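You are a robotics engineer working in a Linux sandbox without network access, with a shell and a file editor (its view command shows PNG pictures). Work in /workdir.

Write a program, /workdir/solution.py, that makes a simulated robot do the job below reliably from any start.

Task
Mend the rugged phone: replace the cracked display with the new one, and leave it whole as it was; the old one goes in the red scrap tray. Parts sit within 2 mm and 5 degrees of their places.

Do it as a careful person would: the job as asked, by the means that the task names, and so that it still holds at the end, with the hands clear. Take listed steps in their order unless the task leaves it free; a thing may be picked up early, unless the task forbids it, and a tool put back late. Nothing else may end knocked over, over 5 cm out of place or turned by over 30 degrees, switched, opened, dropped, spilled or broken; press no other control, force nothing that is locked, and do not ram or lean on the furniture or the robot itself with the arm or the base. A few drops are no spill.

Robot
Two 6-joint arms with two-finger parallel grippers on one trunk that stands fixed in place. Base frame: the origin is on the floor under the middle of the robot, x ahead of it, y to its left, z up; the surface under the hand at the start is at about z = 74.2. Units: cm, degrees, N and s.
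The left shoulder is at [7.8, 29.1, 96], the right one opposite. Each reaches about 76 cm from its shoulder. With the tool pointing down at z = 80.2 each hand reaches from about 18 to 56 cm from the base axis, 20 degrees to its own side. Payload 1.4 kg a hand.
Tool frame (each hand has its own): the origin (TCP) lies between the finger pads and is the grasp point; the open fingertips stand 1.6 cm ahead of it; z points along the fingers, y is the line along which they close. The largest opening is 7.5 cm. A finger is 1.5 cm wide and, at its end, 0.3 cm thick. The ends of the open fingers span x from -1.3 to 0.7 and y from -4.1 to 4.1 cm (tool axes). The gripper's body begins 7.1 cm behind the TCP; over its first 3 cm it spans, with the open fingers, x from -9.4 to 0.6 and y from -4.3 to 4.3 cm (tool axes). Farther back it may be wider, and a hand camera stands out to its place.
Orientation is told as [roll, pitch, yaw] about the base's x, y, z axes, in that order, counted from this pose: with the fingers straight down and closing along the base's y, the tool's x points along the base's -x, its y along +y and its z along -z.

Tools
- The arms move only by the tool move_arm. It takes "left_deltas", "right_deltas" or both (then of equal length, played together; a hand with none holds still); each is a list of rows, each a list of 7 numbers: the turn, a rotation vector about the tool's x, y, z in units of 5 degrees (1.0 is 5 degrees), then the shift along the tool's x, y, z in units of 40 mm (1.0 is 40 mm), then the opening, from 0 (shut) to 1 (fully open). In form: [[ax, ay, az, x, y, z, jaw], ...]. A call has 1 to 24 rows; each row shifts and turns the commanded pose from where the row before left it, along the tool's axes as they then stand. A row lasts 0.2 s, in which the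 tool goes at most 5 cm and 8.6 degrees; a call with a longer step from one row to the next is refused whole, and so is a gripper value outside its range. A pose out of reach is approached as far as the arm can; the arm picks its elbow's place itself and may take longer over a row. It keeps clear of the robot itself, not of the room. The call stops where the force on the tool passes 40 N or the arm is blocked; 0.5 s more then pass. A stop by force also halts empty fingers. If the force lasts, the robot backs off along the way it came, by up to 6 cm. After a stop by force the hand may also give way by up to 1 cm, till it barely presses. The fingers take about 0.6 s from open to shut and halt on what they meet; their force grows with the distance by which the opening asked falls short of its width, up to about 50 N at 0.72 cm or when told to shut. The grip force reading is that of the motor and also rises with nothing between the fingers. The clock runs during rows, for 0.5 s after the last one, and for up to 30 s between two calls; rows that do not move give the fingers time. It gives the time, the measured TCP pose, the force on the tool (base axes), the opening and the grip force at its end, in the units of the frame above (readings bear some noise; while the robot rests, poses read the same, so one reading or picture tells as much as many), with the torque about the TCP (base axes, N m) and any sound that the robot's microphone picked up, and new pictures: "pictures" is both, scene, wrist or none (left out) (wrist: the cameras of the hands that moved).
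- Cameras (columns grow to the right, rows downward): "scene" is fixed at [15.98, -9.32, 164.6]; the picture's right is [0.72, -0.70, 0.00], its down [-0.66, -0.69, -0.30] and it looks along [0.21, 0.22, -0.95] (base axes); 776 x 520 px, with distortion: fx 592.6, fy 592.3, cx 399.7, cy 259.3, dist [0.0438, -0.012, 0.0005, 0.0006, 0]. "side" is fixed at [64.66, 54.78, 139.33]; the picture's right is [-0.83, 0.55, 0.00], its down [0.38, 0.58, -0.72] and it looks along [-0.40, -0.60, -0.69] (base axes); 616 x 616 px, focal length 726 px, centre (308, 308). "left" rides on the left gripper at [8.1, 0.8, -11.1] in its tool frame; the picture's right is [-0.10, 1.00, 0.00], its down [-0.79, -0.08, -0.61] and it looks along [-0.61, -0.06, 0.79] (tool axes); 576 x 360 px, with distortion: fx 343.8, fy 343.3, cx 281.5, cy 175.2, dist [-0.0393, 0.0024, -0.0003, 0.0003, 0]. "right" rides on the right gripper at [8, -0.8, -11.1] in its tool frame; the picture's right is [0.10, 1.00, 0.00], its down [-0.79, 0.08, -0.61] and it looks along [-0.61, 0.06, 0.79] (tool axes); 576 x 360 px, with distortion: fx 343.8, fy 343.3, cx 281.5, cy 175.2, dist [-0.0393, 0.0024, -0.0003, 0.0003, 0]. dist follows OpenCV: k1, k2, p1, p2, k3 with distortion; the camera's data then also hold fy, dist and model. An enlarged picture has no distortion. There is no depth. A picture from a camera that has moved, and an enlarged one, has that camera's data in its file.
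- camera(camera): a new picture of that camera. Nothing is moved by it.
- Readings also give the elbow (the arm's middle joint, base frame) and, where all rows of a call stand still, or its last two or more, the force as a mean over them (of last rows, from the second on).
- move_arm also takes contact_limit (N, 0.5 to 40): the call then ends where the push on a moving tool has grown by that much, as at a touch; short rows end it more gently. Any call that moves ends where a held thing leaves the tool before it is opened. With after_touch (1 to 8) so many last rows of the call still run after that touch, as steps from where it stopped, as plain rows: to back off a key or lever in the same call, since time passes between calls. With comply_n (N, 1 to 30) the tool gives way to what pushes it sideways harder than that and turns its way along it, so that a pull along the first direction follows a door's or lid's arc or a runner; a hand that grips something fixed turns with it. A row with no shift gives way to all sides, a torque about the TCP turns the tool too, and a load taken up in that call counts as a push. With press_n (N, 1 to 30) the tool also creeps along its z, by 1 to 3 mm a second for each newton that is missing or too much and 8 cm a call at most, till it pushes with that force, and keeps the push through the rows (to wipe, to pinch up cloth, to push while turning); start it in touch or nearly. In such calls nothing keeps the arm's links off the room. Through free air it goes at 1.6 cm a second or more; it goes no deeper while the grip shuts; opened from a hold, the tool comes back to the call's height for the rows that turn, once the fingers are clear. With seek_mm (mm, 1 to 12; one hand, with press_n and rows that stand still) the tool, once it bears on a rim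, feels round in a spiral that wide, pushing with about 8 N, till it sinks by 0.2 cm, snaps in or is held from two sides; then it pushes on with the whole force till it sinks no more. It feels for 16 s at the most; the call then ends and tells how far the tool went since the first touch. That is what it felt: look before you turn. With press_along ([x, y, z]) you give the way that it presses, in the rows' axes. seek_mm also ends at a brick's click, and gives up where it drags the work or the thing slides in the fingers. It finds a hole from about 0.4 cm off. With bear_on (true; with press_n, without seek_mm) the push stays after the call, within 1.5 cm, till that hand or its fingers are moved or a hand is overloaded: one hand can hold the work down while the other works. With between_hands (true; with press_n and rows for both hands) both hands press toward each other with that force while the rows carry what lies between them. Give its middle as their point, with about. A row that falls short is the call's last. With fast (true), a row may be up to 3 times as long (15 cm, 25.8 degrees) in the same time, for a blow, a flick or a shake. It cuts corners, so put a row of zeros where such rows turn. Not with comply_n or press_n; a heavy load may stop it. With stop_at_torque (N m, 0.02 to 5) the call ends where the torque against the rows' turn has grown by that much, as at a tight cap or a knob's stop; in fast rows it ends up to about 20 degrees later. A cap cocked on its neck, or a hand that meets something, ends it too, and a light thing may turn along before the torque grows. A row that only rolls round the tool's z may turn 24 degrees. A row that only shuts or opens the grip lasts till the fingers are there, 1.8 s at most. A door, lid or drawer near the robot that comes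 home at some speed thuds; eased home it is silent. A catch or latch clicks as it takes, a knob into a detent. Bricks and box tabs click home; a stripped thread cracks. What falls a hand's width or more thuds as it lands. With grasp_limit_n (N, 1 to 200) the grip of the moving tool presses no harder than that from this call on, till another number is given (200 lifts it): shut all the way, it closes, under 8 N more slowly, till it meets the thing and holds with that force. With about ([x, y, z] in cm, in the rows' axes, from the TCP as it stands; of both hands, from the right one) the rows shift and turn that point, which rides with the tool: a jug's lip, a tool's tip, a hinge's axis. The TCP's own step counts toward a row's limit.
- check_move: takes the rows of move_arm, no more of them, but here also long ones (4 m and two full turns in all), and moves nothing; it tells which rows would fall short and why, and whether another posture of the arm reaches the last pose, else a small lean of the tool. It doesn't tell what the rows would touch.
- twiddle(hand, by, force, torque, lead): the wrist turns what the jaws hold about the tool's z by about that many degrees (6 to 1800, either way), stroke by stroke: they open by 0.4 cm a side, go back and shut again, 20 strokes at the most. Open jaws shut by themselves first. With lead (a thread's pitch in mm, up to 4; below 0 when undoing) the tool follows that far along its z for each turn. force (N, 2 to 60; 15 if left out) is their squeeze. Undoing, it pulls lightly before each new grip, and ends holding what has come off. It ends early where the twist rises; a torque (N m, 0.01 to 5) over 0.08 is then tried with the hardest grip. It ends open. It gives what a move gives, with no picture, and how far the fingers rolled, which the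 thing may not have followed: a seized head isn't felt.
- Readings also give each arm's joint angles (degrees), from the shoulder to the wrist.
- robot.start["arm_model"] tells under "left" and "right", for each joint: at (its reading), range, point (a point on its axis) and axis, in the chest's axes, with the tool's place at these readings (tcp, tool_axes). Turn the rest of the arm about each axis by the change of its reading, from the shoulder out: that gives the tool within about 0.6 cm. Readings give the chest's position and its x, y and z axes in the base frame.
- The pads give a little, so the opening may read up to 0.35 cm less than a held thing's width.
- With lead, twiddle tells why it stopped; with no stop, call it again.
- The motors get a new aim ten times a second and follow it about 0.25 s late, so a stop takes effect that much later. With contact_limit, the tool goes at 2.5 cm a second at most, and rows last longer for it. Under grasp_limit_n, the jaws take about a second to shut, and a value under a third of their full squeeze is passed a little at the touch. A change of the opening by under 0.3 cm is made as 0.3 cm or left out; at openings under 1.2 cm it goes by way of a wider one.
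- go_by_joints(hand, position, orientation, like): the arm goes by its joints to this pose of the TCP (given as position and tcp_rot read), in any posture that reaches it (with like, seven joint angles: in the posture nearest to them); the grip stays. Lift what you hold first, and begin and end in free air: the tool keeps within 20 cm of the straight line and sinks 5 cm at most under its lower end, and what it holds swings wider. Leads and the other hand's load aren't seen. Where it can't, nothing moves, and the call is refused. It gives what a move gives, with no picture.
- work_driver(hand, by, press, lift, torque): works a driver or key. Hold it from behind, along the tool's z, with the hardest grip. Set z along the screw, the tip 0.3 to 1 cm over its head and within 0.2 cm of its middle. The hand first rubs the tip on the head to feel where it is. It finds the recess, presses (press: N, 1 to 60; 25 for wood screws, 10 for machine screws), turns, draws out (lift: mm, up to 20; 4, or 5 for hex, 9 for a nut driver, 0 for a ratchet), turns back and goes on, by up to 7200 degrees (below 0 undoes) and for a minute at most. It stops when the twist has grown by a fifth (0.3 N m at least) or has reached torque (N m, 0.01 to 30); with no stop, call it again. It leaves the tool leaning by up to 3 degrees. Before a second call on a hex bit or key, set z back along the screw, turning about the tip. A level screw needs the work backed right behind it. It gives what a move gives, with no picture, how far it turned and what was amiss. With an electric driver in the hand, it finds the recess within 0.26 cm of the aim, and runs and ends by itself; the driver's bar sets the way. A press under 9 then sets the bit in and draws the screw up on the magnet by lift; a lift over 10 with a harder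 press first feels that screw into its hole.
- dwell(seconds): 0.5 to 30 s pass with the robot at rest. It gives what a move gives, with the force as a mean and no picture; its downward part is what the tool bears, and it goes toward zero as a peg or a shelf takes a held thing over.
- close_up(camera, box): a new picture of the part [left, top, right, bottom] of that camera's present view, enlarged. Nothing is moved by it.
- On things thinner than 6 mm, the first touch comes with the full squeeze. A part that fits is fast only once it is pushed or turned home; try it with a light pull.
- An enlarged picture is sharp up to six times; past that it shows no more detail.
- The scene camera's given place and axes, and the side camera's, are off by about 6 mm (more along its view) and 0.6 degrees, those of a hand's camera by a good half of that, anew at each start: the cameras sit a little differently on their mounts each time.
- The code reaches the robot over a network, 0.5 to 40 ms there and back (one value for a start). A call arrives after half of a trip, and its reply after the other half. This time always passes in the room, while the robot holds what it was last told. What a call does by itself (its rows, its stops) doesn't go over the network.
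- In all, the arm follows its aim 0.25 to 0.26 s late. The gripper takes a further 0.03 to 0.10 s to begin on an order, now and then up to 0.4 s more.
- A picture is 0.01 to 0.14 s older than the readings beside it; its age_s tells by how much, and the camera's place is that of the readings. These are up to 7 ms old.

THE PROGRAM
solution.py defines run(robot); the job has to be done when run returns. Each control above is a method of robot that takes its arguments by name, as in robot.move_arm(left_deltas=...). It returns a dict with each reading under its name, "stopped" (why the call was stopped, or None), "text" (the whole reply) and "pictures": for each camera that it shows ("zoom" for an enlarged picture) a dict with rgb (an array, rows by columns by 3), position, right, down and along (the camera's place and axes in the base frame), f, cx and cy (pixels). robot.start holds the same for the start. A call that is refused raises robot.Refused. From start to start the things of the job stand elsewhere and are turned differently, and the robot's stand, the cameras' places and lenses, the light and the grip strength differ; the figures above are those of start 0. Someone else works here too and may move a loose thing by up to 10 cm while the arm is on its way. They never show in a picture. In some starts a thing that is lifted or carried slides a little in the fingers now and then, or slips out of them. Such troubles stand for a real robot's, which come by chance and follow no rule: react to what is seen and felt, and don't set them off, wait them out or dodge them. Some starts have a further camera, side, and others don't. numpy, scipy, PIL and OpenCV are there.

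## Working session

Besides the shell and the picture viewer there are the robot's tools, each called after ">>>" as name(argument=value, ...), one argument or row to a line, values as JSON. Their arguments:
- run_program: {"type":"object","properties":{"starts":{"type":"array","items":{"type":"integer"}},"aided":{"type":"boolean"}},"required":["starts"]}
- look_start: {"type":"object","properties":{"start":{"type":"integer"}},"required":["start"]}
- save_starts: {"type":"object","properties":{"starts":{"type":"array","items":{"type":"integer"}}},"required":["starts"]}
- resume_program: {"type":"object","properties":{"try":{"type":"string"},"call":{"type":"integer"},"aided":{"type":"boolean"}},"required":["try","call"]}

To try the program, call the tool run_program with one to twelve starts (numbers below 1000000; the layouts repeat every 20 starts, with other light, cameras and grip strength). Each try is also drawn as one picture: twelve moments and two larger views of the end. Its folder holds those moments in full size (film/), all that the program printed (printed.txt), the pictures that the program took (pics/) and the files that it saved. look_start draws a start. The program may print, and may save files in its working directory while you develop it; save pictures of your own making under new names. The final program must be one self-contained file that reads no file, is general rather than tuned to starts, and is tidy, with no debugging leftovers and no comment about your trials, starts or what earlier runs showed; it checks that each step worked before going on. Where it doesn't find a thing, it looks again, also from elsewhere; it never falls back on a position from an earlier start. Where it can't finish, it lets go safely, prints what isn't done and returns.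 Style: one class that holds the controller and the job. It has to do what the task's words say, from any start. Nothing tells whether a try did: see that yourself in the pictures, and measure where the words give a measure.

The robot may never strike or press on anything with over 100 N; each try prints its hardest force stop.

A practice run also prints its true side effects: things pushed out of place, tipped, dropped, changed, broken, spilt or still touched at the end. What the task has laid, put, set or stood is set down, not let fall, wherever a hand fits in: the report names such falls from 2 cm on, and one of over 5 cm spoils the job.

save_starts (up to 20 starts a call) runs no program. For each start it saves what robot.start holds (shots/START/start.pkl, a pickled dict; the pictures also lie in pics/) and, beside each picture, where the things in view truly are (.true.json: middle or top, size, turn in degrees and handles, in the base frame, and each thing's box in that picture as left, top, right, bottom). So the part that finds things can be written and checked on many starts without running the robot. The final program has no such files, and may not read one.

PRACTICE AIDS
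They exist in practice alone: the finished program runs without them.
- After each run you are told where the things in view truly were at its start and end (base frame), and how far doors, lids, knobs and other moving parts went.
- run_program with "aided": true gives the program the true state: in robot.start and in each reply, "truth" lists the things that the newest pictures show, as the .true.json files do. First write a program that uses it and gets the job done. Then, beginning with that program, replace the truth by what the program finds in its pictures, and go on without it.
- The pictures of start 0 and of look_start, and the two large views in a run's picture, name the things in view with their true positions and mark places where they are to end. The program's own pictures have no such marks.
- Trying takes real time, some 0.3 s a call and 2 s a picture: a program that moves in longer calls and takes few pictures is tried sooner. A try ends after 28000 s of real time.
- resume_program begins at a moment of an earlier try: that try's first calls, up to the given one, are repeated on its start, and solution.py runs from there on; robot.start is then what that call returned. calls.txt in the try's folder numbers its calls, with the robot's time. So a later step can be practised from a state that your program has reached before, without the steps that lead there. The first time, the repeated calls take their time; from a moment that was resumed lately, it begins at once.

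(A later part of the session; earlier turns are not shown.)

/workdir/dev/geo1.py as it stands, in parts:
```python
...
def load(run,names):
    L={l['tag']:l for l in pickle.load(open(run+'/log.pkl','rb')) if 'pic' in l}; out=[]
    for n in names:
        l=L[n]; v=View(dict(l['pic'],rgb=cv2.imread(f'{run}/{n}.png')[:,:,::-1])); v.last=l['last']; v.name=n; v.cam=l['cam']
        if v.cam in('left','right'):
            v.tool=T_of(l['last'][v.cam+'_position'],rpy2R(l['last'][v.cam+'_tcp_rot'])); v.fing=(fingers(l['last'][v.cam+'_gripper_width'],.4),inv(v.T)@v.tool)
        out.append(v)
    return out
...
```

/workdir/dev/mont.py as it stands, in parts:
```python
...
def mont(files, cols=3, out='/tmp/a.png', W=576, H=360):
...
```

```bash
cd /workdir; cat dev/ctl0.py; cat dev/e20.py
```

```text
# development controller (needs base.py + vis0.py text in front)
FING=dict(y0=0.016,bx=-.504,bz=1.618,cx=-1.711,cy=0.006,az=1.608,dy=.271,ey=.55)
def fmodel(g,w):
    X=[];T=[]
    for sg in (1,-1):
        A=[.6,g['y0'],g['az']];B=[g['bx'],g['y0'],g['bz']];C=[g['cx'],g['cy'],.2];D=[.65,g['dy'],1.55];E=[.65,g['ey'],0.]
        top0=[.62,.14,1.6];top1=[.62,.22,1.6]
        for a,b,n,lo in ((C,B,8,.1),(B,A,8,.15),(top0,top1,4,0.1),(D,E,12,.1)):
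            a=(np.array(a)+[0,w/2,0])*[1,sg,1];b=(np.array(b)+[0,w/2,0])*[1,sg,1]
            for u in np.linspace(lo,1-lo,n): X.append(a+u*(b-a));T.append((b-a)*sg)
    return np.array(X),np.array(T)
def fsamples(v,T,g,w):
    X,tg=fmodel(g,w); uv=v.px(app(T,X)); t=v.px(app(T,X+.01*tg))-uv; t/=np.linalg.norm(t,axis=1)[:,None]
    n=len(X); return dict(X=X,uv=uv,nr=np.c_[t[:,1],-t[:,0]],a=np.full(n,MATS.index('finger')),b=np.zeros(n,int))
def fmeasure(v,S,reach):
    R=[measure(v,dict(S,b=S['b']*0+MATS.index(m)),reach) for m in('mat','blue','yellow','red','white')]
    q=np.array([r[1] for r in R]); k=q.argmax(0); n=np.arange(len(k))
    inside=(S['uv']>6).all(1)&(S['uv']<v.size-6).all(1)
    return np.array([r[0] for r in R])[k,n],q[k,n]*inside
def perr(A,B): return np.r_[A[:3,3]-B[:3,3],Rot.from_matrix(A[:3,:3]@B[:3,:3].T).as_rotvec(degrees=True)]
class Ctl:
    def __init__(s,robot):
        s.r=robot; s.last=robot.start; s.log=[]; s.n=0; s.calls=0
        s.K={h:Kin(robot.start,h) for h in('left','right')}
        s.cmd={h:s.pose(h) for h in s.K}; s.jaw={h:1. for h in s.K}
        s.D={h:np.array([[.55,1.3,.85,.6,.68,.6],[.55,1.85,1.2,.6,.68,.6]]) for h in s.K}
        s.cal={}
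    def pose(s,h): return T_of(np.array(s.last[h+'_position'],float),rpy2R(s.last[h+'_tcp_rot']))
    def q(s,h):
        K=s.K[h]; qr=np.array(s.last[h+'_joint angles'])[JI]; q=qr.copy(); T=s.pose(h)
        for _ in range(2):
            F,J=K.fk(q,True); w=np.r_[[6.]*3,[1.]*3]
            q+=np.linalg.lstsq(np.r_[J*w[:,None],np.eye(6)],np.r_[perr(T,F)*w,qr-q],rcond=None)[0]
        return q
    def send(s,h,way,step=4.,astep=8.,tag='',**kw):
        rows=[]; T=s.cmd[h]
        for W in way:
            if not isinstance(W,np.ndarray): s.jaw[h]=W; W=T
            e=perr(W,T); n=max(1,int(np.ceil(max(np.linalg.norm(e[:3])/step,np.linalg.norm(e[3:])/astep))))
            for i in range(n):
                R=T[:3,:3]; rows.append([float(x) for x in(*(R.T@e[3:]/n/5),*(R.T@e[:3]/n/4),s.jaw[h])])
                T=T_of(T[:3,3]+e[:3]/n,Rot.from_rotvec(e[3:]/n,degrees=True).as_matrix()@R)
        s.cmd[h]=T; qb=s.q(h)
        for i in range(0,len(rows),24):
            s.last=s.r.move_arm(**{h+'_deltas':rows[i:i+24]},**kw); s.calls+=1
            if 'heard' in s.last['text']: print('   HEARD',s.last['text'].split('heard:')[1].strip())
            if s.last['stopped']:
                print('STOPPED',s.last['stopped']); s.cmd={k:s.pose(k) for k in s.K}; break
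            if 'out of reach' in s.last['text']: print('REACH',s.last['text'].split('out of reach')[1][30:150])
        s.log.append(dict(tag=tag,h=h,cmd=T,qb=qb,q=s.q(h),rep={k:v for k,v in s.last.items() if k not in('pictures','truth')}))
    def stat(s,h,tag,T=None):
        L=s.last; e=perr(s.pose(h),s.cmd[h] if T is None else T)
        print(f"{tag:10s} n={s.calls} t={L['time_s']:.0f} p={L[h+'_position']} e={e.round(2)} F={L[h+'_ft_force']} w={L[h+'_gripper_width']} g={L[h+'_gripper_force']} {L.get('sound','')}")
    def aim(s,h,qt,q,still=.04):
        e=qt-q; D=s.D[h]
        return np.where(e>still,qt+D[0],np.where(e<-still,qt-D[1],q+(D[0]-D[1])/2))
    def line(s,h,T,step=1.,**kw):
        K=s.K[h]; q=s.q(h); P=K.fk(q); e=perr(T,P); n=max(1,int(np.ceil(max(np.linalg.norm(e[:3])/step,np.linalg.norm(e[3:])/6)))); way=[]
        for i in range(1,n+1):
            W=T_of(P[:3,3]+e[:3]*i/n,Rot.from_rotvec(e[3:]*i/n,degrees=True).as_matrix()@P[:3,:3])
            qt=K.ik(W,q); way.append(K.fk(s.aim(h,qt,q,.04/n))); q=qt
        s.send(h,way+[way[-1]],tag='line',**kw)
    def settle(s,h,T,tol=.05,atol=.4,tries=12,verbose=False):
        K=s.K[h]
        for i in range(tries):
            q=s.q(h); qt=K.ik(T,q); F,J=K.fk(q,True); e=perr(T,s.pose(h))
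            if verbose: print('   ',e.round(2),(qt-q).round(2))
            if np.abs(e[:3]).max()<tol and np.abs(e[3:]).max()<atol: break
            d=qt-q; reach=np.linalg.norm(J[:3],axis=0); still=np.minimum(tol*.5/reach,atol*.5)
            qc=s.aim(h,qt-np.sign(d)*.05,q,still); s.send(h,[K.fk(qc)]*2,tag='settle')
            q2=s.q(h)
            for j in range(6):
                if abs(d[j])>still[j]:
                    k=int(d[j]<0); lag=abs(qc[j]-q2[j])
                    if abs(q2[j]-q[j])>.04: s.D[h][k,j]+=.4*(lag-s.D[h][k,j])
                    else: s.D[h][k,j]+=.07
        return i
    def resync(s,h):
        T=s.pose(h); s.last=s.r.go_by_joints(hand=h,position=[float(x) for x in T[:3,3]],orientation=[float(x) for x in R2rpy(T[:3,:3])],like=s.last[h+'_joint angles']); s.cmd[h]=T; s.stat(h,'resync')
    def relax(s,h):
        q=s.q(h); s.send(h,[s.K[h].fk(s.aim(h,q,q))],tag='relax')
    def grip(s,h,w,**kw):
        s.send(h,[w/7.5,w/7.5,w/7.5],tag='grip',**kw)
    def view(s,h,name=None,box=[130,0,430,190],cam=None):
        r=s.r.close_up(camera=cam or h,box=box) if box else s.r.camera(camera=cam or h)
        p=r['pictures']['zoom' if box else cam or h]; v=View(p); v.tool=s.pose(h); v.w=s.last[h+'_gripper_width']
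        name=name or f'p{s.n:03d}'; s.n+=1; cv2.imwrite(name+'.png',p['rgb'][:,:,::-1])
        s.log.append(dict(tag=name,cam=cam or h,box=box,pic={k:x for k,x in p.items() if k!='rgb'},cal=s.cal.get(h),last={k:x for k,x in s.last.items() if k not in('pictures','truth')}))
        v.nom=inv(v.T)@v.tool
        return v
    def calibrate(s,h):
        s.grip(h,5.3); v=s.view(h,'cal'+h); T0=v.nom
        S=fsamples(v,T0,FING,v.w); sh,sc=coarse(v,S,45); T=T_of([sh[0]/v.f*15,sh[1]/v.f*15,0])@T0
        for reach in (14,8,4,3):
            S=fsamples(v,T,FING,v.w); M,q=fmeasure(v,S,reach); T,r,H=solve(v,S,M,q,T,(T0,np.array([.5,.5,.5,.3,.3,.3])),reach/2.5,np.zeros(3))
        s.cal[h]=T; print('cal',untwist(inv(T0)@T).round(2),np.median(np.abs(r)).round(2)); s.grip(h,7.5)
    def locate(s,h,sol,W,first=True,name=None,box=[130,0,430,190]):
        """W: believed pose of the thing in the reading frame. Returns pose in tool."""
        v=s.view(h,name,box); C=s.cal[h]; T=C@inv(v.tool)@W; fing=(fingers(v.w,.15),C)
        pr=(T,np.array([2,2,2,5,5,5.]))
        if first:
            S=samples(v,[(sol,T),fing],0); sh,sc=coarse(v,S,90)
            T=T_of([0,0,0],Rot.from_rotvec([-sh[1]/v.f,sh[0]/v.f,0]).as_matrix())@T
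        for reach in ((20,12,6,3,3) if first else (10,5,3)):
            S=samples(v,[(sol,T),fing],0); M,q=measure(v,S,reach); T,r,H=solve(v,S,M,q,T,pr,max(1,reach/2.5),np.zeros(3))
        s.log[-1]['T']=T
        print('   locate good',int(((q>.35)&(np.abs(r)<1)).sum()),'of',len(r))
        return inv(C)@T
    def save(s): pickle.dump(s.log,open('log.pkl','wb'))
G=dict(px=9.2,py=4.55,pz=.73,pr=.81,wx=5.02,wy=2.29,by=3.0,bz0=2.34,bz=3.1,ux0=5.82,ux1=7.52,uy=3.3,uz=3.55,uzl=2.25,bodyy=2.85,bodyz=1.4,kx=7.77,ky=3.39,kx0=5.78,kz=1.7)
def model(g=G,parts=('orange','grey','bezel')):
    S=[Solid('blue',(-g['px'],g['px']),(-g['py'],g['py']),(0,g['pz']),g['pr']),
       Solid('black',(-7.2,7.2),(-g['bodyy'],g['bodyy']),(g['bodyz'],2.4),.5),
       Solid('black',(-5,5),(-2,2),(.5,1.5),track=False),
       Solid('glass',(-5.2,5.2),(-2.5,2.5),(2.4,2.9),track=False)]
    for s in (1,-1):
        if 'bezel' in parts: S+=[Solid('yellow',(-7.2,7.2),(s*g['wy'],s*g['by']),(2.92,g['bz'])),Solid('yellow',(-7.2,7.2),(s*2.87,s*g['by']),(g['bz0'],2.92)),Solid('yellow',(s*g['wx'],s*7.2),(-2.5,2.5),(2.92,g['bz']))]
        m='orange' if s>0 else 'grey'
        if m in parts: S+=[Solid(m,(s*g['ux0'],s*g['ux1']),(-g['uy'],g['uy']),(3.1,g['uz']),.15)]
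        for t in (1,-1):
            if m in parts: S+=[Solid(m,(s*g['ux0'],s*g['ux1']),(t*3.05,t*g['uy']),(g['uzl'],3.1),track=False)]
            S+=[Solid('black',(s*g['kx0'],s*g['kx']),(t*2.9,t*g['ky']),(g['pz'],g['kz'])),Solid('black',(s*7.3,s*g['kx']),(t*1.4,t*g['ky']),(g['pz'],g['kz'])),Solid('metal',(s*8.3,s*8.9),(t*3.65,t*4.25),(.8,.95),.3,track=False)]
    return S
class Job(Ctl):
    def fix(s,h,sol,first=False,**kw):
        """update phone pose s.W (level, reading frame) and s.dR (true = read @ dR)"""
        X=s.locate(h,sol,s.pose(h)@inv(s.true(h))@s.W,first,**kw); P=s.pose(h); Wr=P@X
        yaw=np.degrees(np.arctan2(Wr[1,0],Wr[0,0])); Rw=Rot.from_euler('z',yaw,degrees=True).as_matrix()
        Rt=Rw@X[:3,:3].T; s.dR[h]=P[:3,:3].T@Rt; s.W=T_of(P[:3,3]+Rt@X[:3,3],Rw)
        print('   W',s.W[:3,3].round(2),round(yaw,2),'dR',Rot.from_matrix(s.dR[h]).as_rotvec(degrees=True).round(2),'tool',(inv(X)[:3,3]).round(2))
    def true(s,h): return s.pose(h)@T_of([0,0,0],s.dR[h])
    def at(s,h,p,rpy=(0,0,0)): return s.W@T_of(p,rpy2R(rpy)@s.dR[h].T)

def orient(az,tilt,spin):
    return Rot.from_euler('z',az,degrees=True).as_matrix()@Rot.from_euler('y',-tilt,degrees=True).as_matrix()@Rot.from_euler('z',spin,degrees=True).as_matrix()@R0
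def tipT(p,R): return T_of(np.array(p)-R@[0,0,1.6],R)
KP=np.array([80,80,80,10,10,10.])
def run(robot):
    s=Job(robot); h='left'; s.dR={k:np.eye(3) for k in s.K}; s.W=T_of([38,4.5,74.2])
    try: go(s,h)
    finally: s.save()
def push(s,h,q,w):
    T,J=s.K[h].fk(q,True); return s.K[h].fk(q+np.degrees(J[:3].T@w*(180/np.pi)/100/KP))
def hold(s,tip,o,F=(5,10,15,19)):
    h='right'; R=orient(*o); tip=np.array(tip); d=R[:2,2]/np.linalg.norm(R[:2,2])
    s.send(h,[s.W@tipT(tip+[*(-8*d),8],R),0.],step=3); s.line(h,s.W@tipT(tip+[0,0,2],R),2)
    s.line(h,s.W@tipT(tip+[0,0,-1.1],R),.5); s.stat(h,'touch'); q=s.q(h)
    for f in F: s.send(h,[push(s,h,q,f*np.array([*(.2*d),-1]))],step=4.9)
    s.stat(h,'press'); s.held=(q,tip,R,d)
def unhold(s):
    h='right'; q,tip,R,d=s.held
    s.send(h,[s.K[h].fk(q)],step=2); s.line(h,s.W@tipT(tip+[0,0,2.5],R),1); s.send(h,[s.W@tipT(tip+[*(-8*d),8],R),T_of([32,-25,92],rpy2R([0,0,0]))],step=3)
def pick(s,h,name,sol,x,z,pitch,via=0):
    R=rpy2R([0,pitch,0]); at=lambda dz,x=x,y=0: s.W@tipT([x,y,z+dz],R)@T_of([0,0,0],s.dR[h].T)
    s.line(h,at(4,x,via),2); s.line(h,at(3),2); s.fix(h,sol,True,name=name+'_a')
    s.line(h,at(1.4)); s.settle(h,at(1.4),.1,tries=3); s.fix(h,sol,name=name+'_b'); s.settle(h,at(1.4),.1,tries=4)
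    s.line(h,at(0),.5); s.settle(h,at(0),.08,tries=6); s.stat(h,'down',at(0))
    s.relax(h); s.grip(h,0,grasp_limit_n=25); s.stat(h,'shut',at(0)); s.view(h,name+'_d'); s.view(h,name+'_s',box=[150,150,450,450],cam='side')
    return at
def pull(s,h):
    q=s.q(h); P=s.pose(h)
    for f in np.arange(3,30,1.5):
        s.send(h,[push(s,h,q,[0,0,f])]*2); s.stat(h,f'pull{f:.1f}',P)
        if perr(s.pose(h),P)[2]>.5 or 'pop' in s.last['text']: break
def park(s,h,name,at,park,low):
    s.line(h,at(4,*park),3); s.line(h,at(1-low,*park)); s.view(h,name+'_p0')
    s.line(h,at(-low,*park),.5); s.stat(h,'park',at(-low,*park)); s.view(h,name+'_p1')
    s.grip(h,7.5); s.line(h,at(4,*park)); s.view(h,name+'_p3')
def go(s,h):
    s.send('right',[T_of([32,-25,92],rpy2R([0,0,0]))])
    s.send(h,[T_of([26,4.5,90],rpy2R([0,0,0]))]); s.calibrate(h); s.send(h,[T_of([45,14,86],rpy2R([0,0,0]))])
    hold(s,(2.2,.8,2.9),(75,68,-90)); s.send(h,[T_of([31,16,84],rpy2R([0,-10,0]))])
    at=pick(s,h,'grey',model(),-6.67,2.8,-14,6); pull(s,h); s.line(h,at(3)); s.line(h,at(4,-7,12),2); park(s,h,'grey',at,(2,22),2.2); unhold(s)
    hold(s,(0,.5,2.9),(15,45,80))
    at=pick(s,h,'orange',model(parts=['orange','bezel']),6.67,2.8,0,8); pull(s,h); s.line(h,at(3)); s.line(h,at(4,8,21),2); s.line(h,at(4,-12,21),2); park(s,h,'orange',at,(-12,18),2.2); s.line(h,at(4,-12,22),2); s.line(h,at(4,6,20),3)
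    at=pick(s,h,'bezel',model(parts=['bezel']),6,2.4,0,8); pull(s,h); s.line(h,at(.7)); s.view(h,'bezel_u'); unhold(s); s.line(h,at(4)); s.view(h,'bezel_v'); park(s,h,'bezel',at,(6,-10.5),2.35)
    k=0
    for p,r in(((-6,0,7),(0,0,0)),((0,0,7),(0,0,0)),((5,0,6.5),(0,0,0)),((6,0,6.5),(0,0,-80)),((0,0,7),(0,0,-80)),((-6,0,6.5),(0,0,-80)),((-6,0,6.5),(0,0,50))):
        s.line(h,s.at(h,p,r),3); s.view(h,f'in{k}'); s.view(h,f'in{k}z',box=[200,50,360,150]); k+=1
```

```bash
cd /workdir/runs/020_start15; rm -f /tmp/a.png; python3 ../../dev/mont.py 2 in0.png in1.png in2.png in3.png in4.png in5.png; cat ../../dev/mont.py; python3 -c "
import cv2; print(cv2.imread('in0.png').shape, cv2.imread('in0z.png').shape)"
```

```text
import sys, cv2, numpy as np
def mont(files, cols=3, out='/tmp/a.png', W=576, H=360):
    ims=[]
    for f in files:
        im = cv2.imread(f) if isinstance(f,str) else f
        s=min(W/im.shape[1],H/im.shape[0])
        if abs(s-1)>0.01: im=cv2.resize(im,None,fx=s,fy=s,interpolation=cv2.INTER_AREA if s<1 else cv2.INTER_CUBIC)
        c=np.zeros((H,W,3),np.uint8); im=im[:H,:W]; c[:im.shape[0],:im.shape[1]]=im
        if isinstance(f,str): cv2.putText(c,f.split('/')[-1][:-4],(3,12),0,0.45,(0,255,255),1)
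        ims.append(c)
    while len(ims)%cols: ims.append(ims[0]*0)
    cv2.imwrite(out,np.vstack([np.hstack(ims[i:i+cols]) for i in range(0,len(ims),cols)]))
if __name__=='__main__':
    mont(sys.argv[2:],int(sys.argv[1]))
(358, 576, 3) (358, 576, 3)
```

View /tmp/a.png

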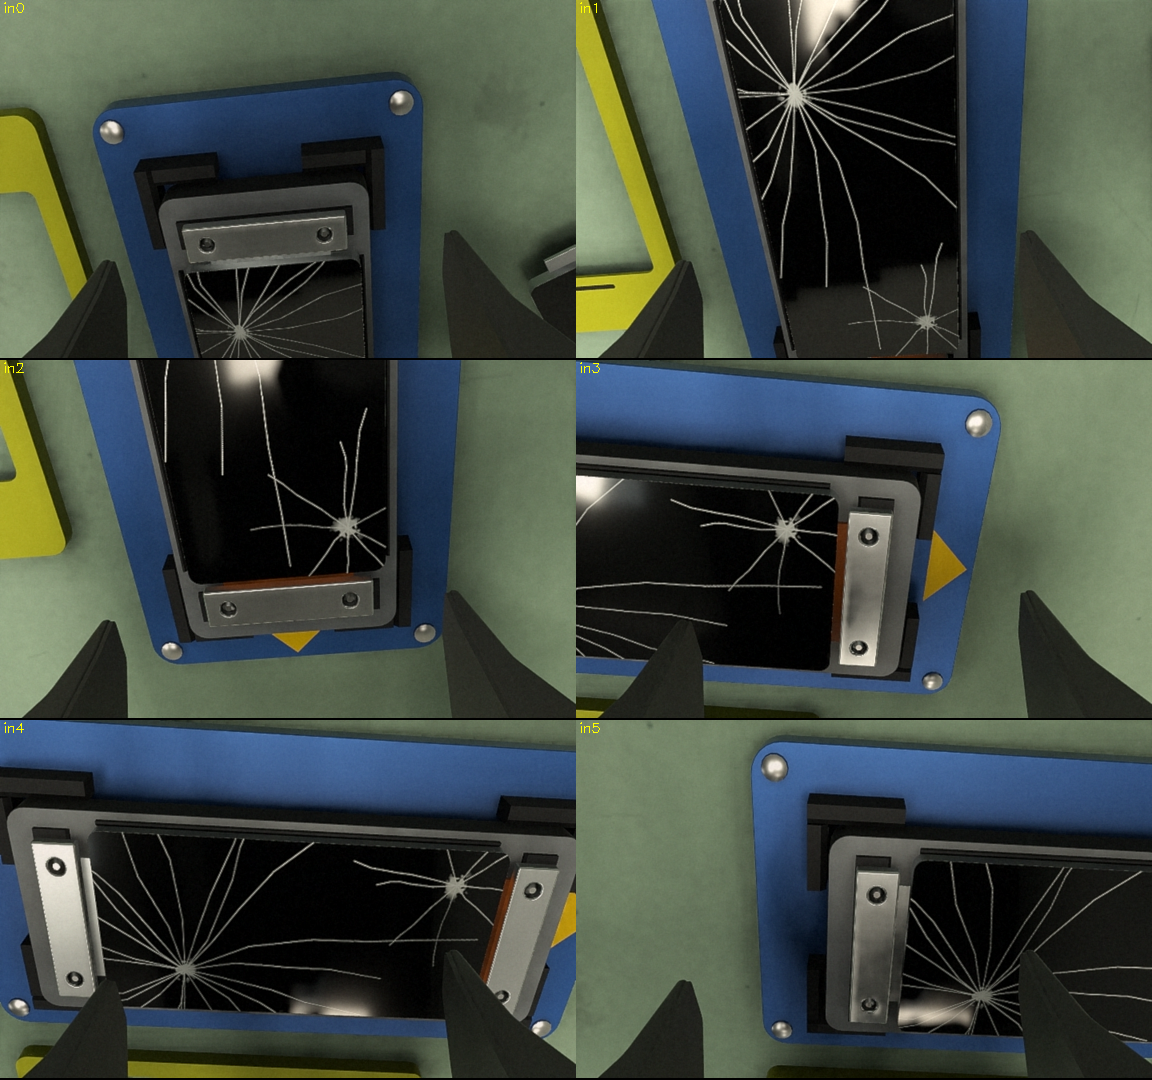

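```bash
cd /workdir/runs/020_start15; rm -f /tmp/a.png; python3 ../../dev/mont.py 2 in0z.png in2z.png in3z.png in5z.png in6z.png in6.png
```

```text
(no output)
```

View /tmp/a.png

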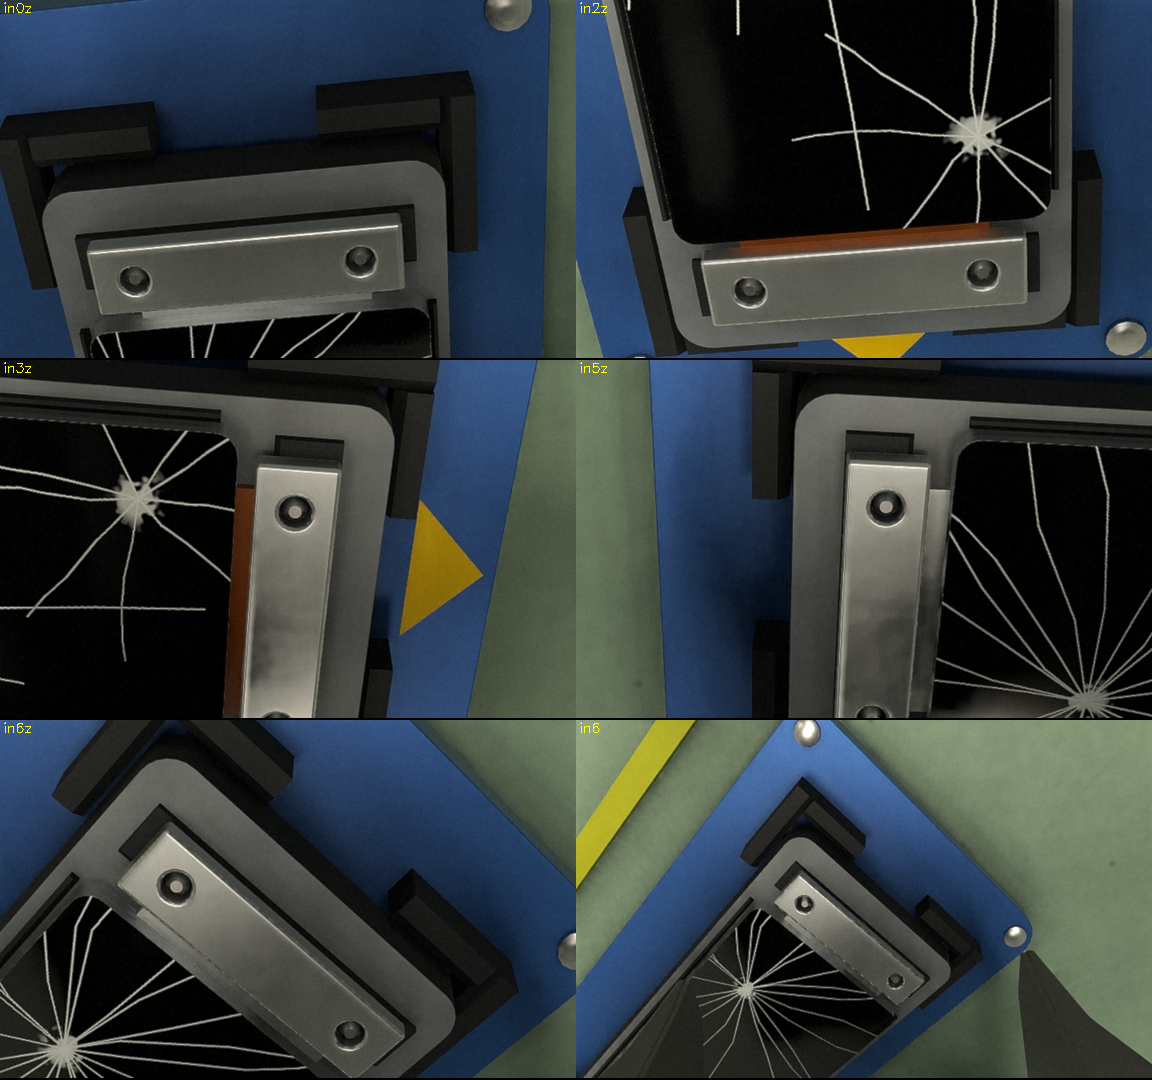

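```bash
cd /workdir; cat dev/geo1.py; cat runs/020_start15/calls.txt | tail -45; ls runs/020_start15/pics | tail -5; cat shots/15/*.true.json | head -c 3000; ls shots/15 shots/15/pics
```

```text
import sys; sys.path.insert(0,'/workdir/dev')
from vis0 import *; from base import rpy2R, R2rpy; from mont import mont
import pickle
from scipy.optimize import least_squares
np.set_printoptions(precision=2,suppress=True,linewidth=150)
G=dict(px=9.3,py=4.65,pz=.8,pr=.7,wx=4.95,wy=2.25,by=3.0,bz0=2.4,bz=3.1,ux0=5.75,ux1=7.45,uy=3.3,uz=3.65,uzl=2.25,bodyy=2.85,bodyz=1.4,kx=7.7,ky=3.35,kx0=5.7,kz=1.9)
def model(g):
    S=[Solid('blue',(-g['px'],g['px']),(-g['py'],g['py']),(0,g['pz']),g['pr']),
       Solid('black',(-7.2,7.2),(-g['bodyy'],g['bodyy']),(g['bodyz'],2.4),.5),
       Solid('black',(-5,5),(-2,2),(.5,1.5),track=False),
       Solid('glass',(-5.2,5.2),(-2.5,2.5),(2.4,2.9),track=False)]
    for s in (1,-1):
        S+=[Solid('yellow',(-7.2,7.2),(s*g['wy'],s*g['by']),(2.92,g['bz'])),Solid('yellow',(-7.2,7.2),(s*2.87,s*g['by']),(g['bz0'],2.92)),Solid('yellow',(s*g['wx'],s*7.2),(-2.5,2.5),(2.92,g['bz']))]
        m='orange' if s>0 else 'grey'
        S+=[Solid(m,(s*g['ux0'],s*g['ux1']),(-g['uy'],g['uy']),(3.1,g['uz']),.15)]
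        for t in (1,-1):
            S+=[Solid(m,(s*g['ux0'],s*g['ux1']),(t*3.05,t*g['uy']),(g['uzl'],3.1),track=False)]
            S+=[Solid('black',(s*g['kx0'],s*g['kx']),(t*2.9,t*g['ky']),(g['pz'],g['kz'])),Solid('black',(s*7.3,s*g['kx']),(t*1.4,t*g['ky']),(g['pz'],g['kz'])),Solid('metal',(s*8.3,s*8.9),(t*3.65,t*4.25),(.8,.95),.3,track=False)]
    return S
def load(run,names):
    L={l['tag']:l for l in pickle.load(open(run+'/log.pkl','rb')) if 'pic' in l}; out=[]
    for n in names:
        l=L[n]; v=View(dict(l['pic'],rgb=cv2.imread(f'{run}/{n}.png')[:,:,::-1])); v.last=l['last']; v.name=n; v.cam=l['cam']
        if v.cam in('left','right'):
            v.tool=T_of(l['last'][v.cam+'_position'],rpy2R(l['last'][v.cam+'_tcp_rot'])); v.fing=(fingers(l['last'][v.cam+'_gripper_width'],.4),inv(v.T)@v.tool)
        out.append(v)
    return out
def track(v,sol,T,first=True):
    pr=(T,np.array([2,2,2,5,5,5.]))
    if first:
        S=samples(v,[(sol,T),v.fing],0); sh,sc=coarse(v,S,60)
        T=T_of([0,0,0],Rot.from_rotvec([-sh[1]/v.f,sh[0]/v.f,0]).as_matrix())@T
    for reach in ((20,12,6,3,3) if first else (4,3)):
        S=samples(v,[(sol,T),v.fing],0); M,q=measure(v,S,reach); T,r,H=solve(v,S,M,q,T,pr,max(1,reach/2.5),np.zeros(3))
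    S=samples(v,[(sol,T),v.fing],0); M,q=measure(v,S,3)
    return T,S,M,q
if __name__=='__main__':
    V=load('/workdir/runs/007_start15',[f'v{i}z' for i in range(9)]); W=T_of([38,4.5,74.2])
    Ts=[inv(v.T)@W for v in V]
    free=[k for k in G if k not in('by','bz')]
    for rnd in range(4):
        sol=model(G); R=[track(v,sol,T,rnd==0) for v,T in zip(V,Ts)]; Ts=[r[0] for r in R]
        cn=[s.counts(.25) for s in sol]
        def res(x):
            g=dict(G,**dict(zip(free,x))); X=np.concatenate([s.edges(c)[0] for s,c in zip(model(g),cn) if s.track]); o=[]
            for i,(v,(T,S,M,q)) in enumerate(zip(V,R)):
                o.append(((v.px(app(T@twist(x[len(free)+6*i:][:6]),X[S['idx']]))-M)*S['nr']).sum(1)*(q>.4))
            return np.concatenate(o+[(x[:len(free)]-[G[k] for k in free])*2])
        s=least_squares(res,np.r_[[G[k] for k in free],np.zeros(6*len(V))],loss='cauchy',f_scale=.6,max_nfev=12)
        G.update(zip(free,s.x)); Ts=[T@twist(s.x[len(free)+6*i:][:6]) for i,T in enumerate(Ts)]
        print({k:round(float(a),3) for k,a in G.items()},np.median(np.abs(s.fun)))
    ims=[]
    for v,T in zip(V,Ts):
        T,S,M,q=track(v,model(G),T,False); ims.append(draw(v,S,M,q))
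        tool=W@inv(T)@inv(v.T)@v.tool
        print(v.name,'dp',tool[:3,3]-v.tool[:3,3],'dr',Rot.from_matrix(tool[:3,:3]@v.tool[:3,:3].T).as_rotvec(degrees=True),v.last['left_joint angles'])
    mont(ims)
102 116.4 s move_arm
103 117.1 s move_arm
104 119.0 s move_arm
105 119.0 s close_up
106 119.0 s close_up
107 119.9 s move_arm
108 120.8 s move_arm
109 121.7 s move_arm
110 122.6 s move_arm
111 123.5 s move_arm
112 123.5 s close_up
113 125.1 s move_arm
114 126.6 s move_arm
115 130.5 s move_arm
116 132.0 s move_arm
117 132.0 s close_up
118 133.7 s move_arm
119 135.6 s move_arm
120 135.6 s close_up
121 137.6 s move_arm
122 137.6 s close_up
123 138.9 s move_arm
124 141.0 s move_arm
125 141.0 s close_up
126 142.8 s move_arm
127 142.8 s close_up
128 142.8 s close_up
129 144.1 s move_arm
130 144.1 s close_up
131 144.1 s close_up
132 145.2 s move_arm
133 145.2 s close_up
134 145.2 s close_up
135 148.8 s move_arm
136 148.8 s close_up
137 148.8 s close_up
138 149.9 s move_arm
139 149.9 s close_up
140 149.9 s close_up
141 151.0 s move_arm
142 151.0 s close_up
143 151.1 s close_up
144 156.2 s move_arm
145 156.2 s close_up
146 156.2 s close_up
167_zoom.png
169_zoom.json
169_zoom.png
170_zoom.json
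170_zoom.png
shots/15:
pics
start.pkl

shots/15/pics:
000_left.json
000_left.png
000_left.true.json
000_right.json
000_right.png
000_right.true.json
000_scene.json
000_scene.png
000_scene.true.json
000_side.json
000_side.png
000_side.true.jsoncat: 'shots/15/*.true.json': No such file or directory
```

```bash
cd /workdir/runs/020_start15; rm -f /tmp/a.png; python3 ../../dev/mont.py 3 bezel_d.png bezel_u.png bezel_v.png bezel_p0.png bezel_p1.png bezel_p3.png bezel_s.png orange_s.png grey_s.png
```

```text
(no output)
```

View /tmp/a.png

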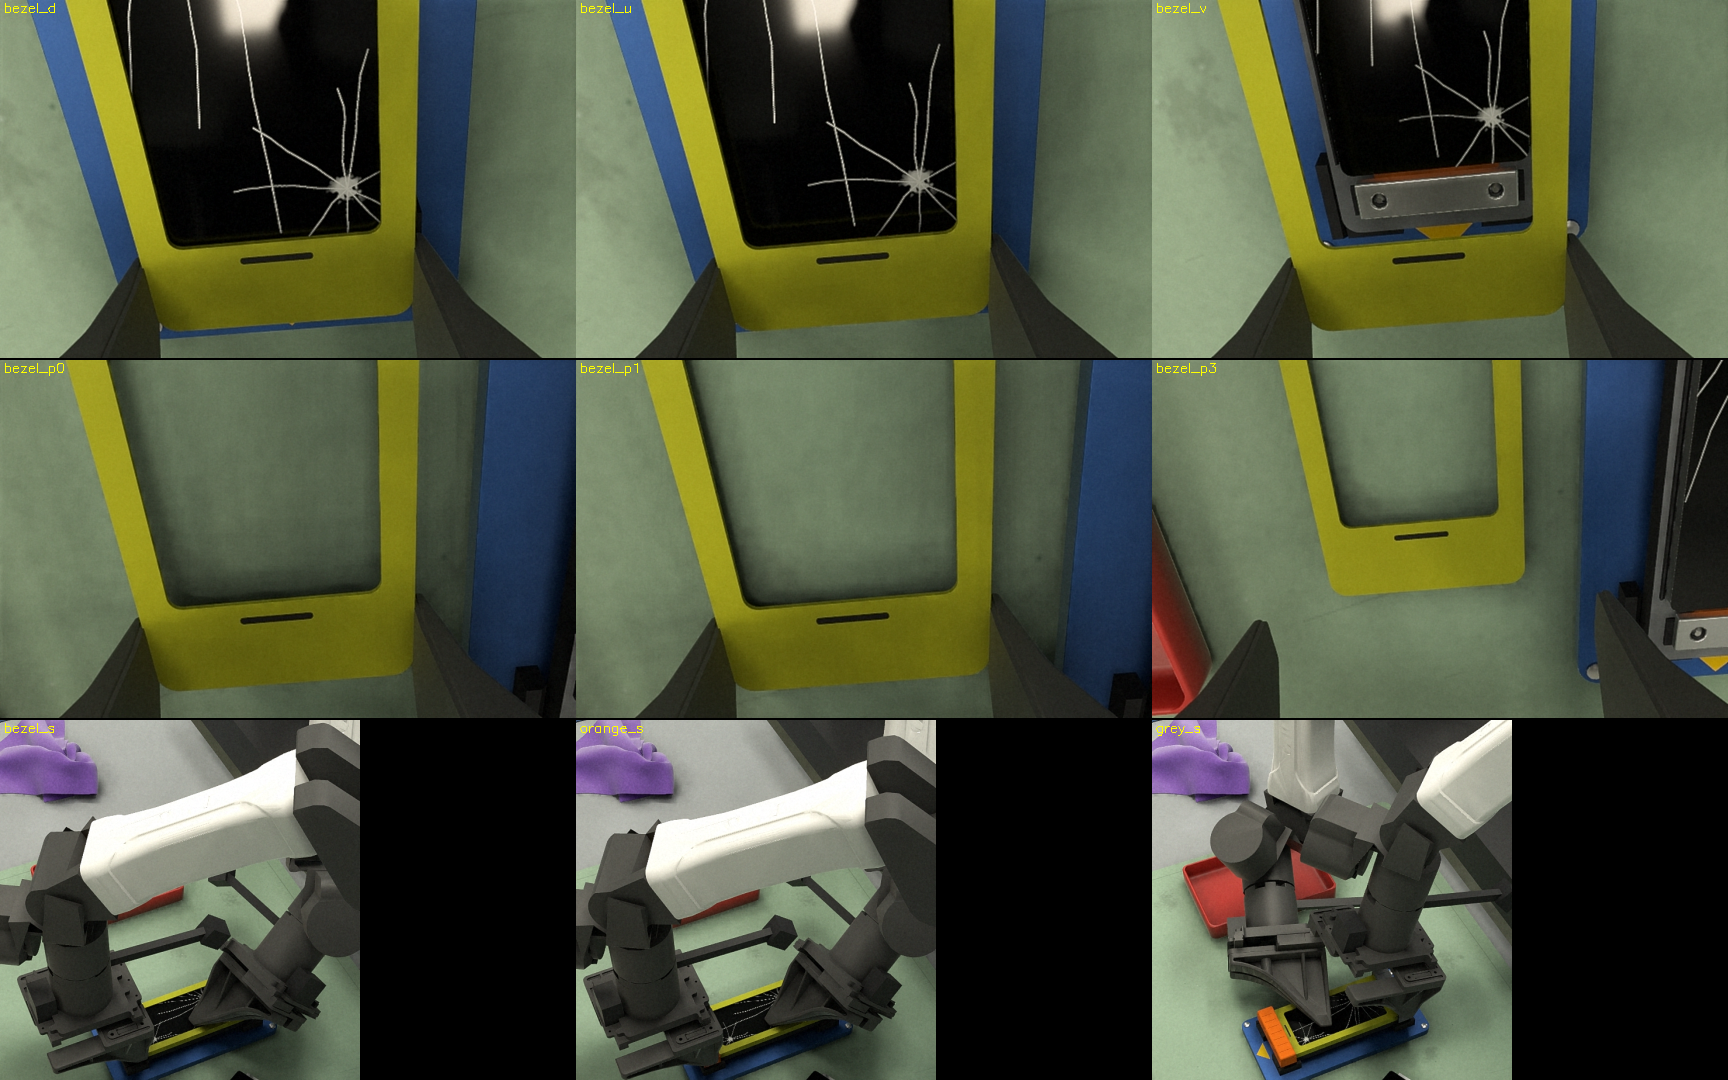

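```bash
cd /workdir; cat > dev/e21.py <<'EOF'
def run(robot):
    r=robot.camera(camera='left')
    for t in r.get('truth',[]): print(t)
    r=robot.camera(camera='scene')
    for t in r.get('truth',[]): print(t)
EOF
cp dev/e21.py solution.py; head -c 1500 shots/15/pics/000_scene.true.json; ls runs/020_start15/pics | wc -l; tail -3 runs/020_start15/calls.txt
```

```text
{"time_s": 0.0, "things": [{"name": "rugged phone body", "centre": [38.0, 4.5, 76.3], "size": [5.7, 14.4, 1.5], "yaw": -90.0, "tilt": 0, "foot_top_z": [75.6, 77.1]}, {"name": "new display", "centre": [38.8, 16.9, 75.5], "size": [5.0, 11.3, 0.5], "yaw": -63.0, "tilt": 0, "foot_top_z": [75.3, 75.8], "box": [231, 344, 316, 402]}, {"name": "phone bezel", "centre": [38.0, 4.5, 77.0], "size": [6.0, 14.4, 0.7], "yaw": -90.0, "tilt": 0, "foot_top_z": [76.6, 77.3], "box": [301, 273, 387, 359]}, {"name": "orange bumper", "centre": [44.6, 4.5, 77.1], "size": [6.6, 1.7, 1.4], "yaw": -90.0, "tilt": 0, "foot_top_z": [76.4, 77.9], "box": [292, 263, 336, 304]}, {"name": "grey bumper", "centre": [31.4, 4.5, 77.1], "size": [6.6, 1.7, 1.4], "yaw": -90.0, "tilt": 0, "foot_top_z": [76.4, 77.9], "box": [354, 329, 397, 371]}, {"name": "cracked display", "centre": [38.0, 4.5, 76.8], "size": [5.0, 11.3, 0.5], "yaw": -90.0, "tilt": 0, "foot_top_z": [76.6, 77.1], "box": [310, 281, 379, 350]}, {"name": "scrap", "top": [38.0, -18.0, 74.6], "size": [10.4, 15.4], "yaw": -90.0}, {"name": "red scrap tray", "centre": [38.0, -18.0, 75.4], "size": [11.0, 16.0, 2.4], "yaw": -90.0, "tilt": 0, "foot_top_z": [74.2, 76.6], "box": [398, 185, 520, 283]}, {"name": "purple cloth", "centre": [36.8, -43.2, 75.5], "corners": [[31.2, -53.6, 74.1], [36.8, -54.6, 74.1], [47.6, -42.1, 74.1], [33.5, -34.2, 75.2]], "top_z": 79.0, "own_corners": [[40.0, -36.5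, 74.2], [33.7, -41.9, 74.1], [31.2, -53.6, 74.1], [47.6, -42.1, 74.1]],84
144 156.2 s move_arm
145 156.2 s close_up
146 156.2 s close_up
```

>>> resume_program(
  try="020_start15",
  call=137,
  aided=true,
)

```text
start 15: the program ran to its end; ended at 149 s after 2 calls; force stops 0; side effects: none; picture: runs/021_start15/film.png
truly, at the start (base frame, cm): rugged phone body middle [38.0, 4.5, 76.3], turned -90.0 degrees; new display middle [38.8, 16.9, 75.5], turned -63.0 degrees; phone bezel middle [38.0, 4.5, 77.0], turned -90.0 degrees; orange bumper middle [44.6, 4.5, 77.1], turned -90.0 degrees; grey bumper middle [31.4, 4.5, 77.1], turned -90.0 degrees; cracked display middle [38.0, 4.5, 76.8], turned -90.0 degrees; scrap top [38.0, -18.0, 74.6], turned -90.0 degrees; red scrap tray middle [38.0, -18.0, 75.4], turned -90.0 degrees; purple cloth middle [36.8, -43.2, 75.5], its own corners [[40.0, -36.5, 74.2], [33.7, -41.9, 74.1], [31.2, -53.6, 74.1], [47.6, -42.1, 74.1]], 25% lying open; screen rest middle [38.8, 16.9, 74.7], turned -66.0 degrees; leaflet middle [69.7, 0.6, 87.5], turned -88.0 degrees
truly, at the end (base frame, cm): rugged phone body middle [38.0, 4.5, 76.3], turned -90.0 degrees; new display middle [38.8, 16.9, 75.5], turned -63.0 degrees; display bracket middle [44.0, 4.5, 76.9], turned -90.0 degrees; display bracket middle [32.0, 4.5, 76.9], turned -90.0 degrees; phone bezel middle [35.9, -4.7, 74.5], turned -91.0 degrees; orange bumper middle [26.1, 23.2, 74.9], turned -90.0 degrees; grey bumper middle [40.3, 26.5, 74.9], turned -90.0 degrees; cracked display middle [38.1, 4.6, 76.8], turned -90.0 degrees; scrap top [38.0, -18.0, 74.6], turned -90.0 degrees; red scrap tray middle [38.0, -18.0, 75.4], turned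 -90.0 degrees; purple cloth middle [36.8, -43.2, 75.5], its own corners [[40.0, -36.5, 74.2], [33.7, -41.9, 74.1], [31.2, -53.6, 74.1], [47.6, -42.1, 74.1]], 25% lying open; leaflet middle [69.7, 0.6, 87.5], turned -88.0 degrees
8.8, 16.9, 74.7], 'size': [4.0, 6.8, 1.1], 'yaw': -66.0, 'tilt': 0, 'foot_top_z': [74.2, 75.3]}
{'name': 'red scrap tray', 'centre': [38.0, -18.0, 75.4], 'size': [11.0, 16.0, 2.4], 'yaw': -90.0, 'tilt': 0, 'foot_top_z': [74.2, 76.6]}
{'name': 'purple cloth', 'centre': [36.8, -43.2, 75.5], 'corners': [[31.2, -53.6, 74.1], [36.8, -54.6, 74.1], [47.6, -42.1, 74.1], [33.5, -34.2, 75.2]], 'top_z': 79.0, 'own_corners': [[40.0, -36.5, 74.2], [33.7, -41.9, 74.1], [31.2, -53.6, 74.1], [47.6, -42.1, 74.1]], 'lies_open': 0.25}
{'name': 'leaflet', 'centre': [69.7, 0.6, 87.5], 'size': [42.0, 19.3, 26.5], 'yaw': -88.0, 'tilt': 0, 'foot_top_z': [74.2, 100.7]}
{'name': 'rugged phone body', 'centre': [38.0, 4.5, 76.3], 'size': [5.7, 14.4, 1.5], 'yaw': -90.0, 'tilt': 0, 'foot_top_z': [75.6, 77.1]}
{'name': 'new display', 'centre': [38.8, 16.9, 75.5], 'size': [5.0, 11.3, 0.5], 'yaw': -63.0, 'tilt': 0, 'foot_top_z': [75.3, 75.8]}
{'name': 'display bracket', 'centre': [44.0, 4.5, 76.9], 'size': [4.4, 1.1, 0.4], 'yaw': -90.0, 'tilt': 0, 'foot_top_z': [76.7, 77.1]}
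{'name': 'display bracket', 'centre': [32.0, 4.5, 76.9], 'size': [4.4, 1.1, 0.4], 'yaw': -90.0, 'tilt': 0, 'foot_top_z': [76.7, 77.1]}
{'name': 'phone bezel', 'centre': [35.9, -4.7, 74.5], 'size': [6.0, 14.4, 0.7], 'yaw': -91.0, 'tilt': 0, 'foot_top_z': [74.2, 74.9]}
{'name': 'orange bumper', 'centre': [26.1, 23.2, 74.9], 'size': [6.6, 1.7, 1.4], 'yaw': -90.0, 'tilt': 0, 'foot_top_z': [74.2, 75.6]}
{'name': 'grey bumper', 'centre': [40.3, 26.5, 74.9], 'size': [6.6, 1.7, 1.4], 'yaw': -90.0, 'tilt': 0, 'foot_top_z': [74.2, 75.6]}
{'name': 'cracked display', 'centre': [38.1, 4.6, 76.8], 'size': [5.0, 11.3, 0.5], 'yaw': -90.0, 'tilt': 0, 'foot_top_z': [76.6, 77.1]}
{'name': 'scrap', 'top': [38.0, -18.0, 74.6], 'size': [10.4, 15.4], 'yaw': -90.0}
{'name': 'screen rest', 'centre': [38.8, 16.9, 74.7], 'size': [4.0, 6.8, 1.1], 'yaw': -66.0, 'tilt': 0, 'foot_top_z': [74.2, 75.3]}
{'name': 'red scrap tray', 'centre': [38.0, -18.0, 75.4], 'size': [11.0, 16.0, 2.4], 'yaw': -90.0, 'tilt': 0, 'foot_top_z': [74.2, 76.6]}
{'name': 'purple cloth', 'centre': [36.8, -43.2, 75.5], 'corners': [[31.2, -53.6, 74.1], [36.8, -54.6, 74.1], [47.6, -42.1, 74.1], [33.5, -34.2, 75.2]], 'top_z': 79.0, 'own_corners': [[40.0, -36.5, 74.2], [33.7, -41.9, 74.1], [31.2, -53.6, 74.1], [47.6, -42.1, 74.1]], 'lies_open': 0.25}
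{'name': 'leaflet', 'centre': [69.7, 0.6, 87.5], 'size': [42.0, 19.3, 26.5], 'yaw': -88.0, 'tilt': 0, 'foot_top_z': [74.2, 100.7]}
```

```bash
cd /workdir; cat > dev/geo2.py <<'EOF'
import sys; sys.path.insert(0,'/workdir/dev')
import vis0
from vis0 import *; from base import rpy2R, R2rpy; from mont import mont
from geo1 import load
import pickle
from scipy.optimize import least_squares
np.set_printoptions(precision=2,suppress=True,linewidth=150)
V=load('/workdir/runs/020_start15',[f'in{i}{z}' for i in range(7) for z in('','z')])
for v in V[:2]:
    print(v.f,v.c,v.T)
# sample colours
import cv2
im=cv2.imread('runs/020_start15/in3z.png')[:,:,::-1]
for n,(x,y) in dict(body=(350,250),bracket=(290,250),orange=(240,250),blue=(420,300),glass=(100,200),pad=(310,85),block=(410,100),mat=(540,200),arrow=(440,210)).items(): print(n,im[y-2:y+3,x-2:x+3].mean((0,1)).round())
im=cv2.imread('runs/020_start15/in0z.png')[:,:,::-1]
for n,(x,y) in dict(body=(250,195),bracket=(250,270),blue=(250,50),pad=(250,220),block=(380,110),side=(250,160)).items(): print(n,im[y-2:y+3,x-2:x+3].mean((0,1)).round())
for n in('in3z','in5z','in0z','in2z'):
    cv2.imwrite(f'/tmp/{n}.png',cv2.resize(np.clip((cv2.imread(f'runs/020_start15/{n}.png')/255.)**.55*255,0,255).astype(np.uint8),None,fx=1.7,fy=1.7,interpolation=cv2.INTER_CUBIC))
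mont([f'/tmp/{n}.png' for n in('in3z','in5z','in0z','in2z')],2,W=979,H=609)
EOF
rm -f /tmp/a.png; python3 dev/geo2.py
```

```text
636.8 [290.4 330.1] [[ 0.11  0.8   0.58 24.07]
 [ 0.99 -0.09 -0.07  6.29]
 [-0.01  0.59 -0.81 92.58]
 [ 0.    0.    0.    1.  ]]
1219.9 [292.8 447.4] [[ 0.11  0.8   0.59 24.08]
 [ 0.99 -0.09 -0.07  6.29]
 [-0.01  0.59 -0.81 92.57]
 [ 0.    0.    0.    1.  ]]
body [67. 68. 63.]
bracket [102.  99.  90.]
orange [64. 28.  6.]
blue [ 45.  68. 103.]
glass [6. 7. 5.]
pad [35. 34. 31.]
block [35. 35. 31.]
mat [73. 84. 64.]
arrow [140. 109.  10.]
body [67. 69. 65.]
bracket [73. 74. 67.]
blue [35. 57. 89.]
pad [18. 19. 18.]
block [26. 26. 24.]
side [13. 14. 13.]
```

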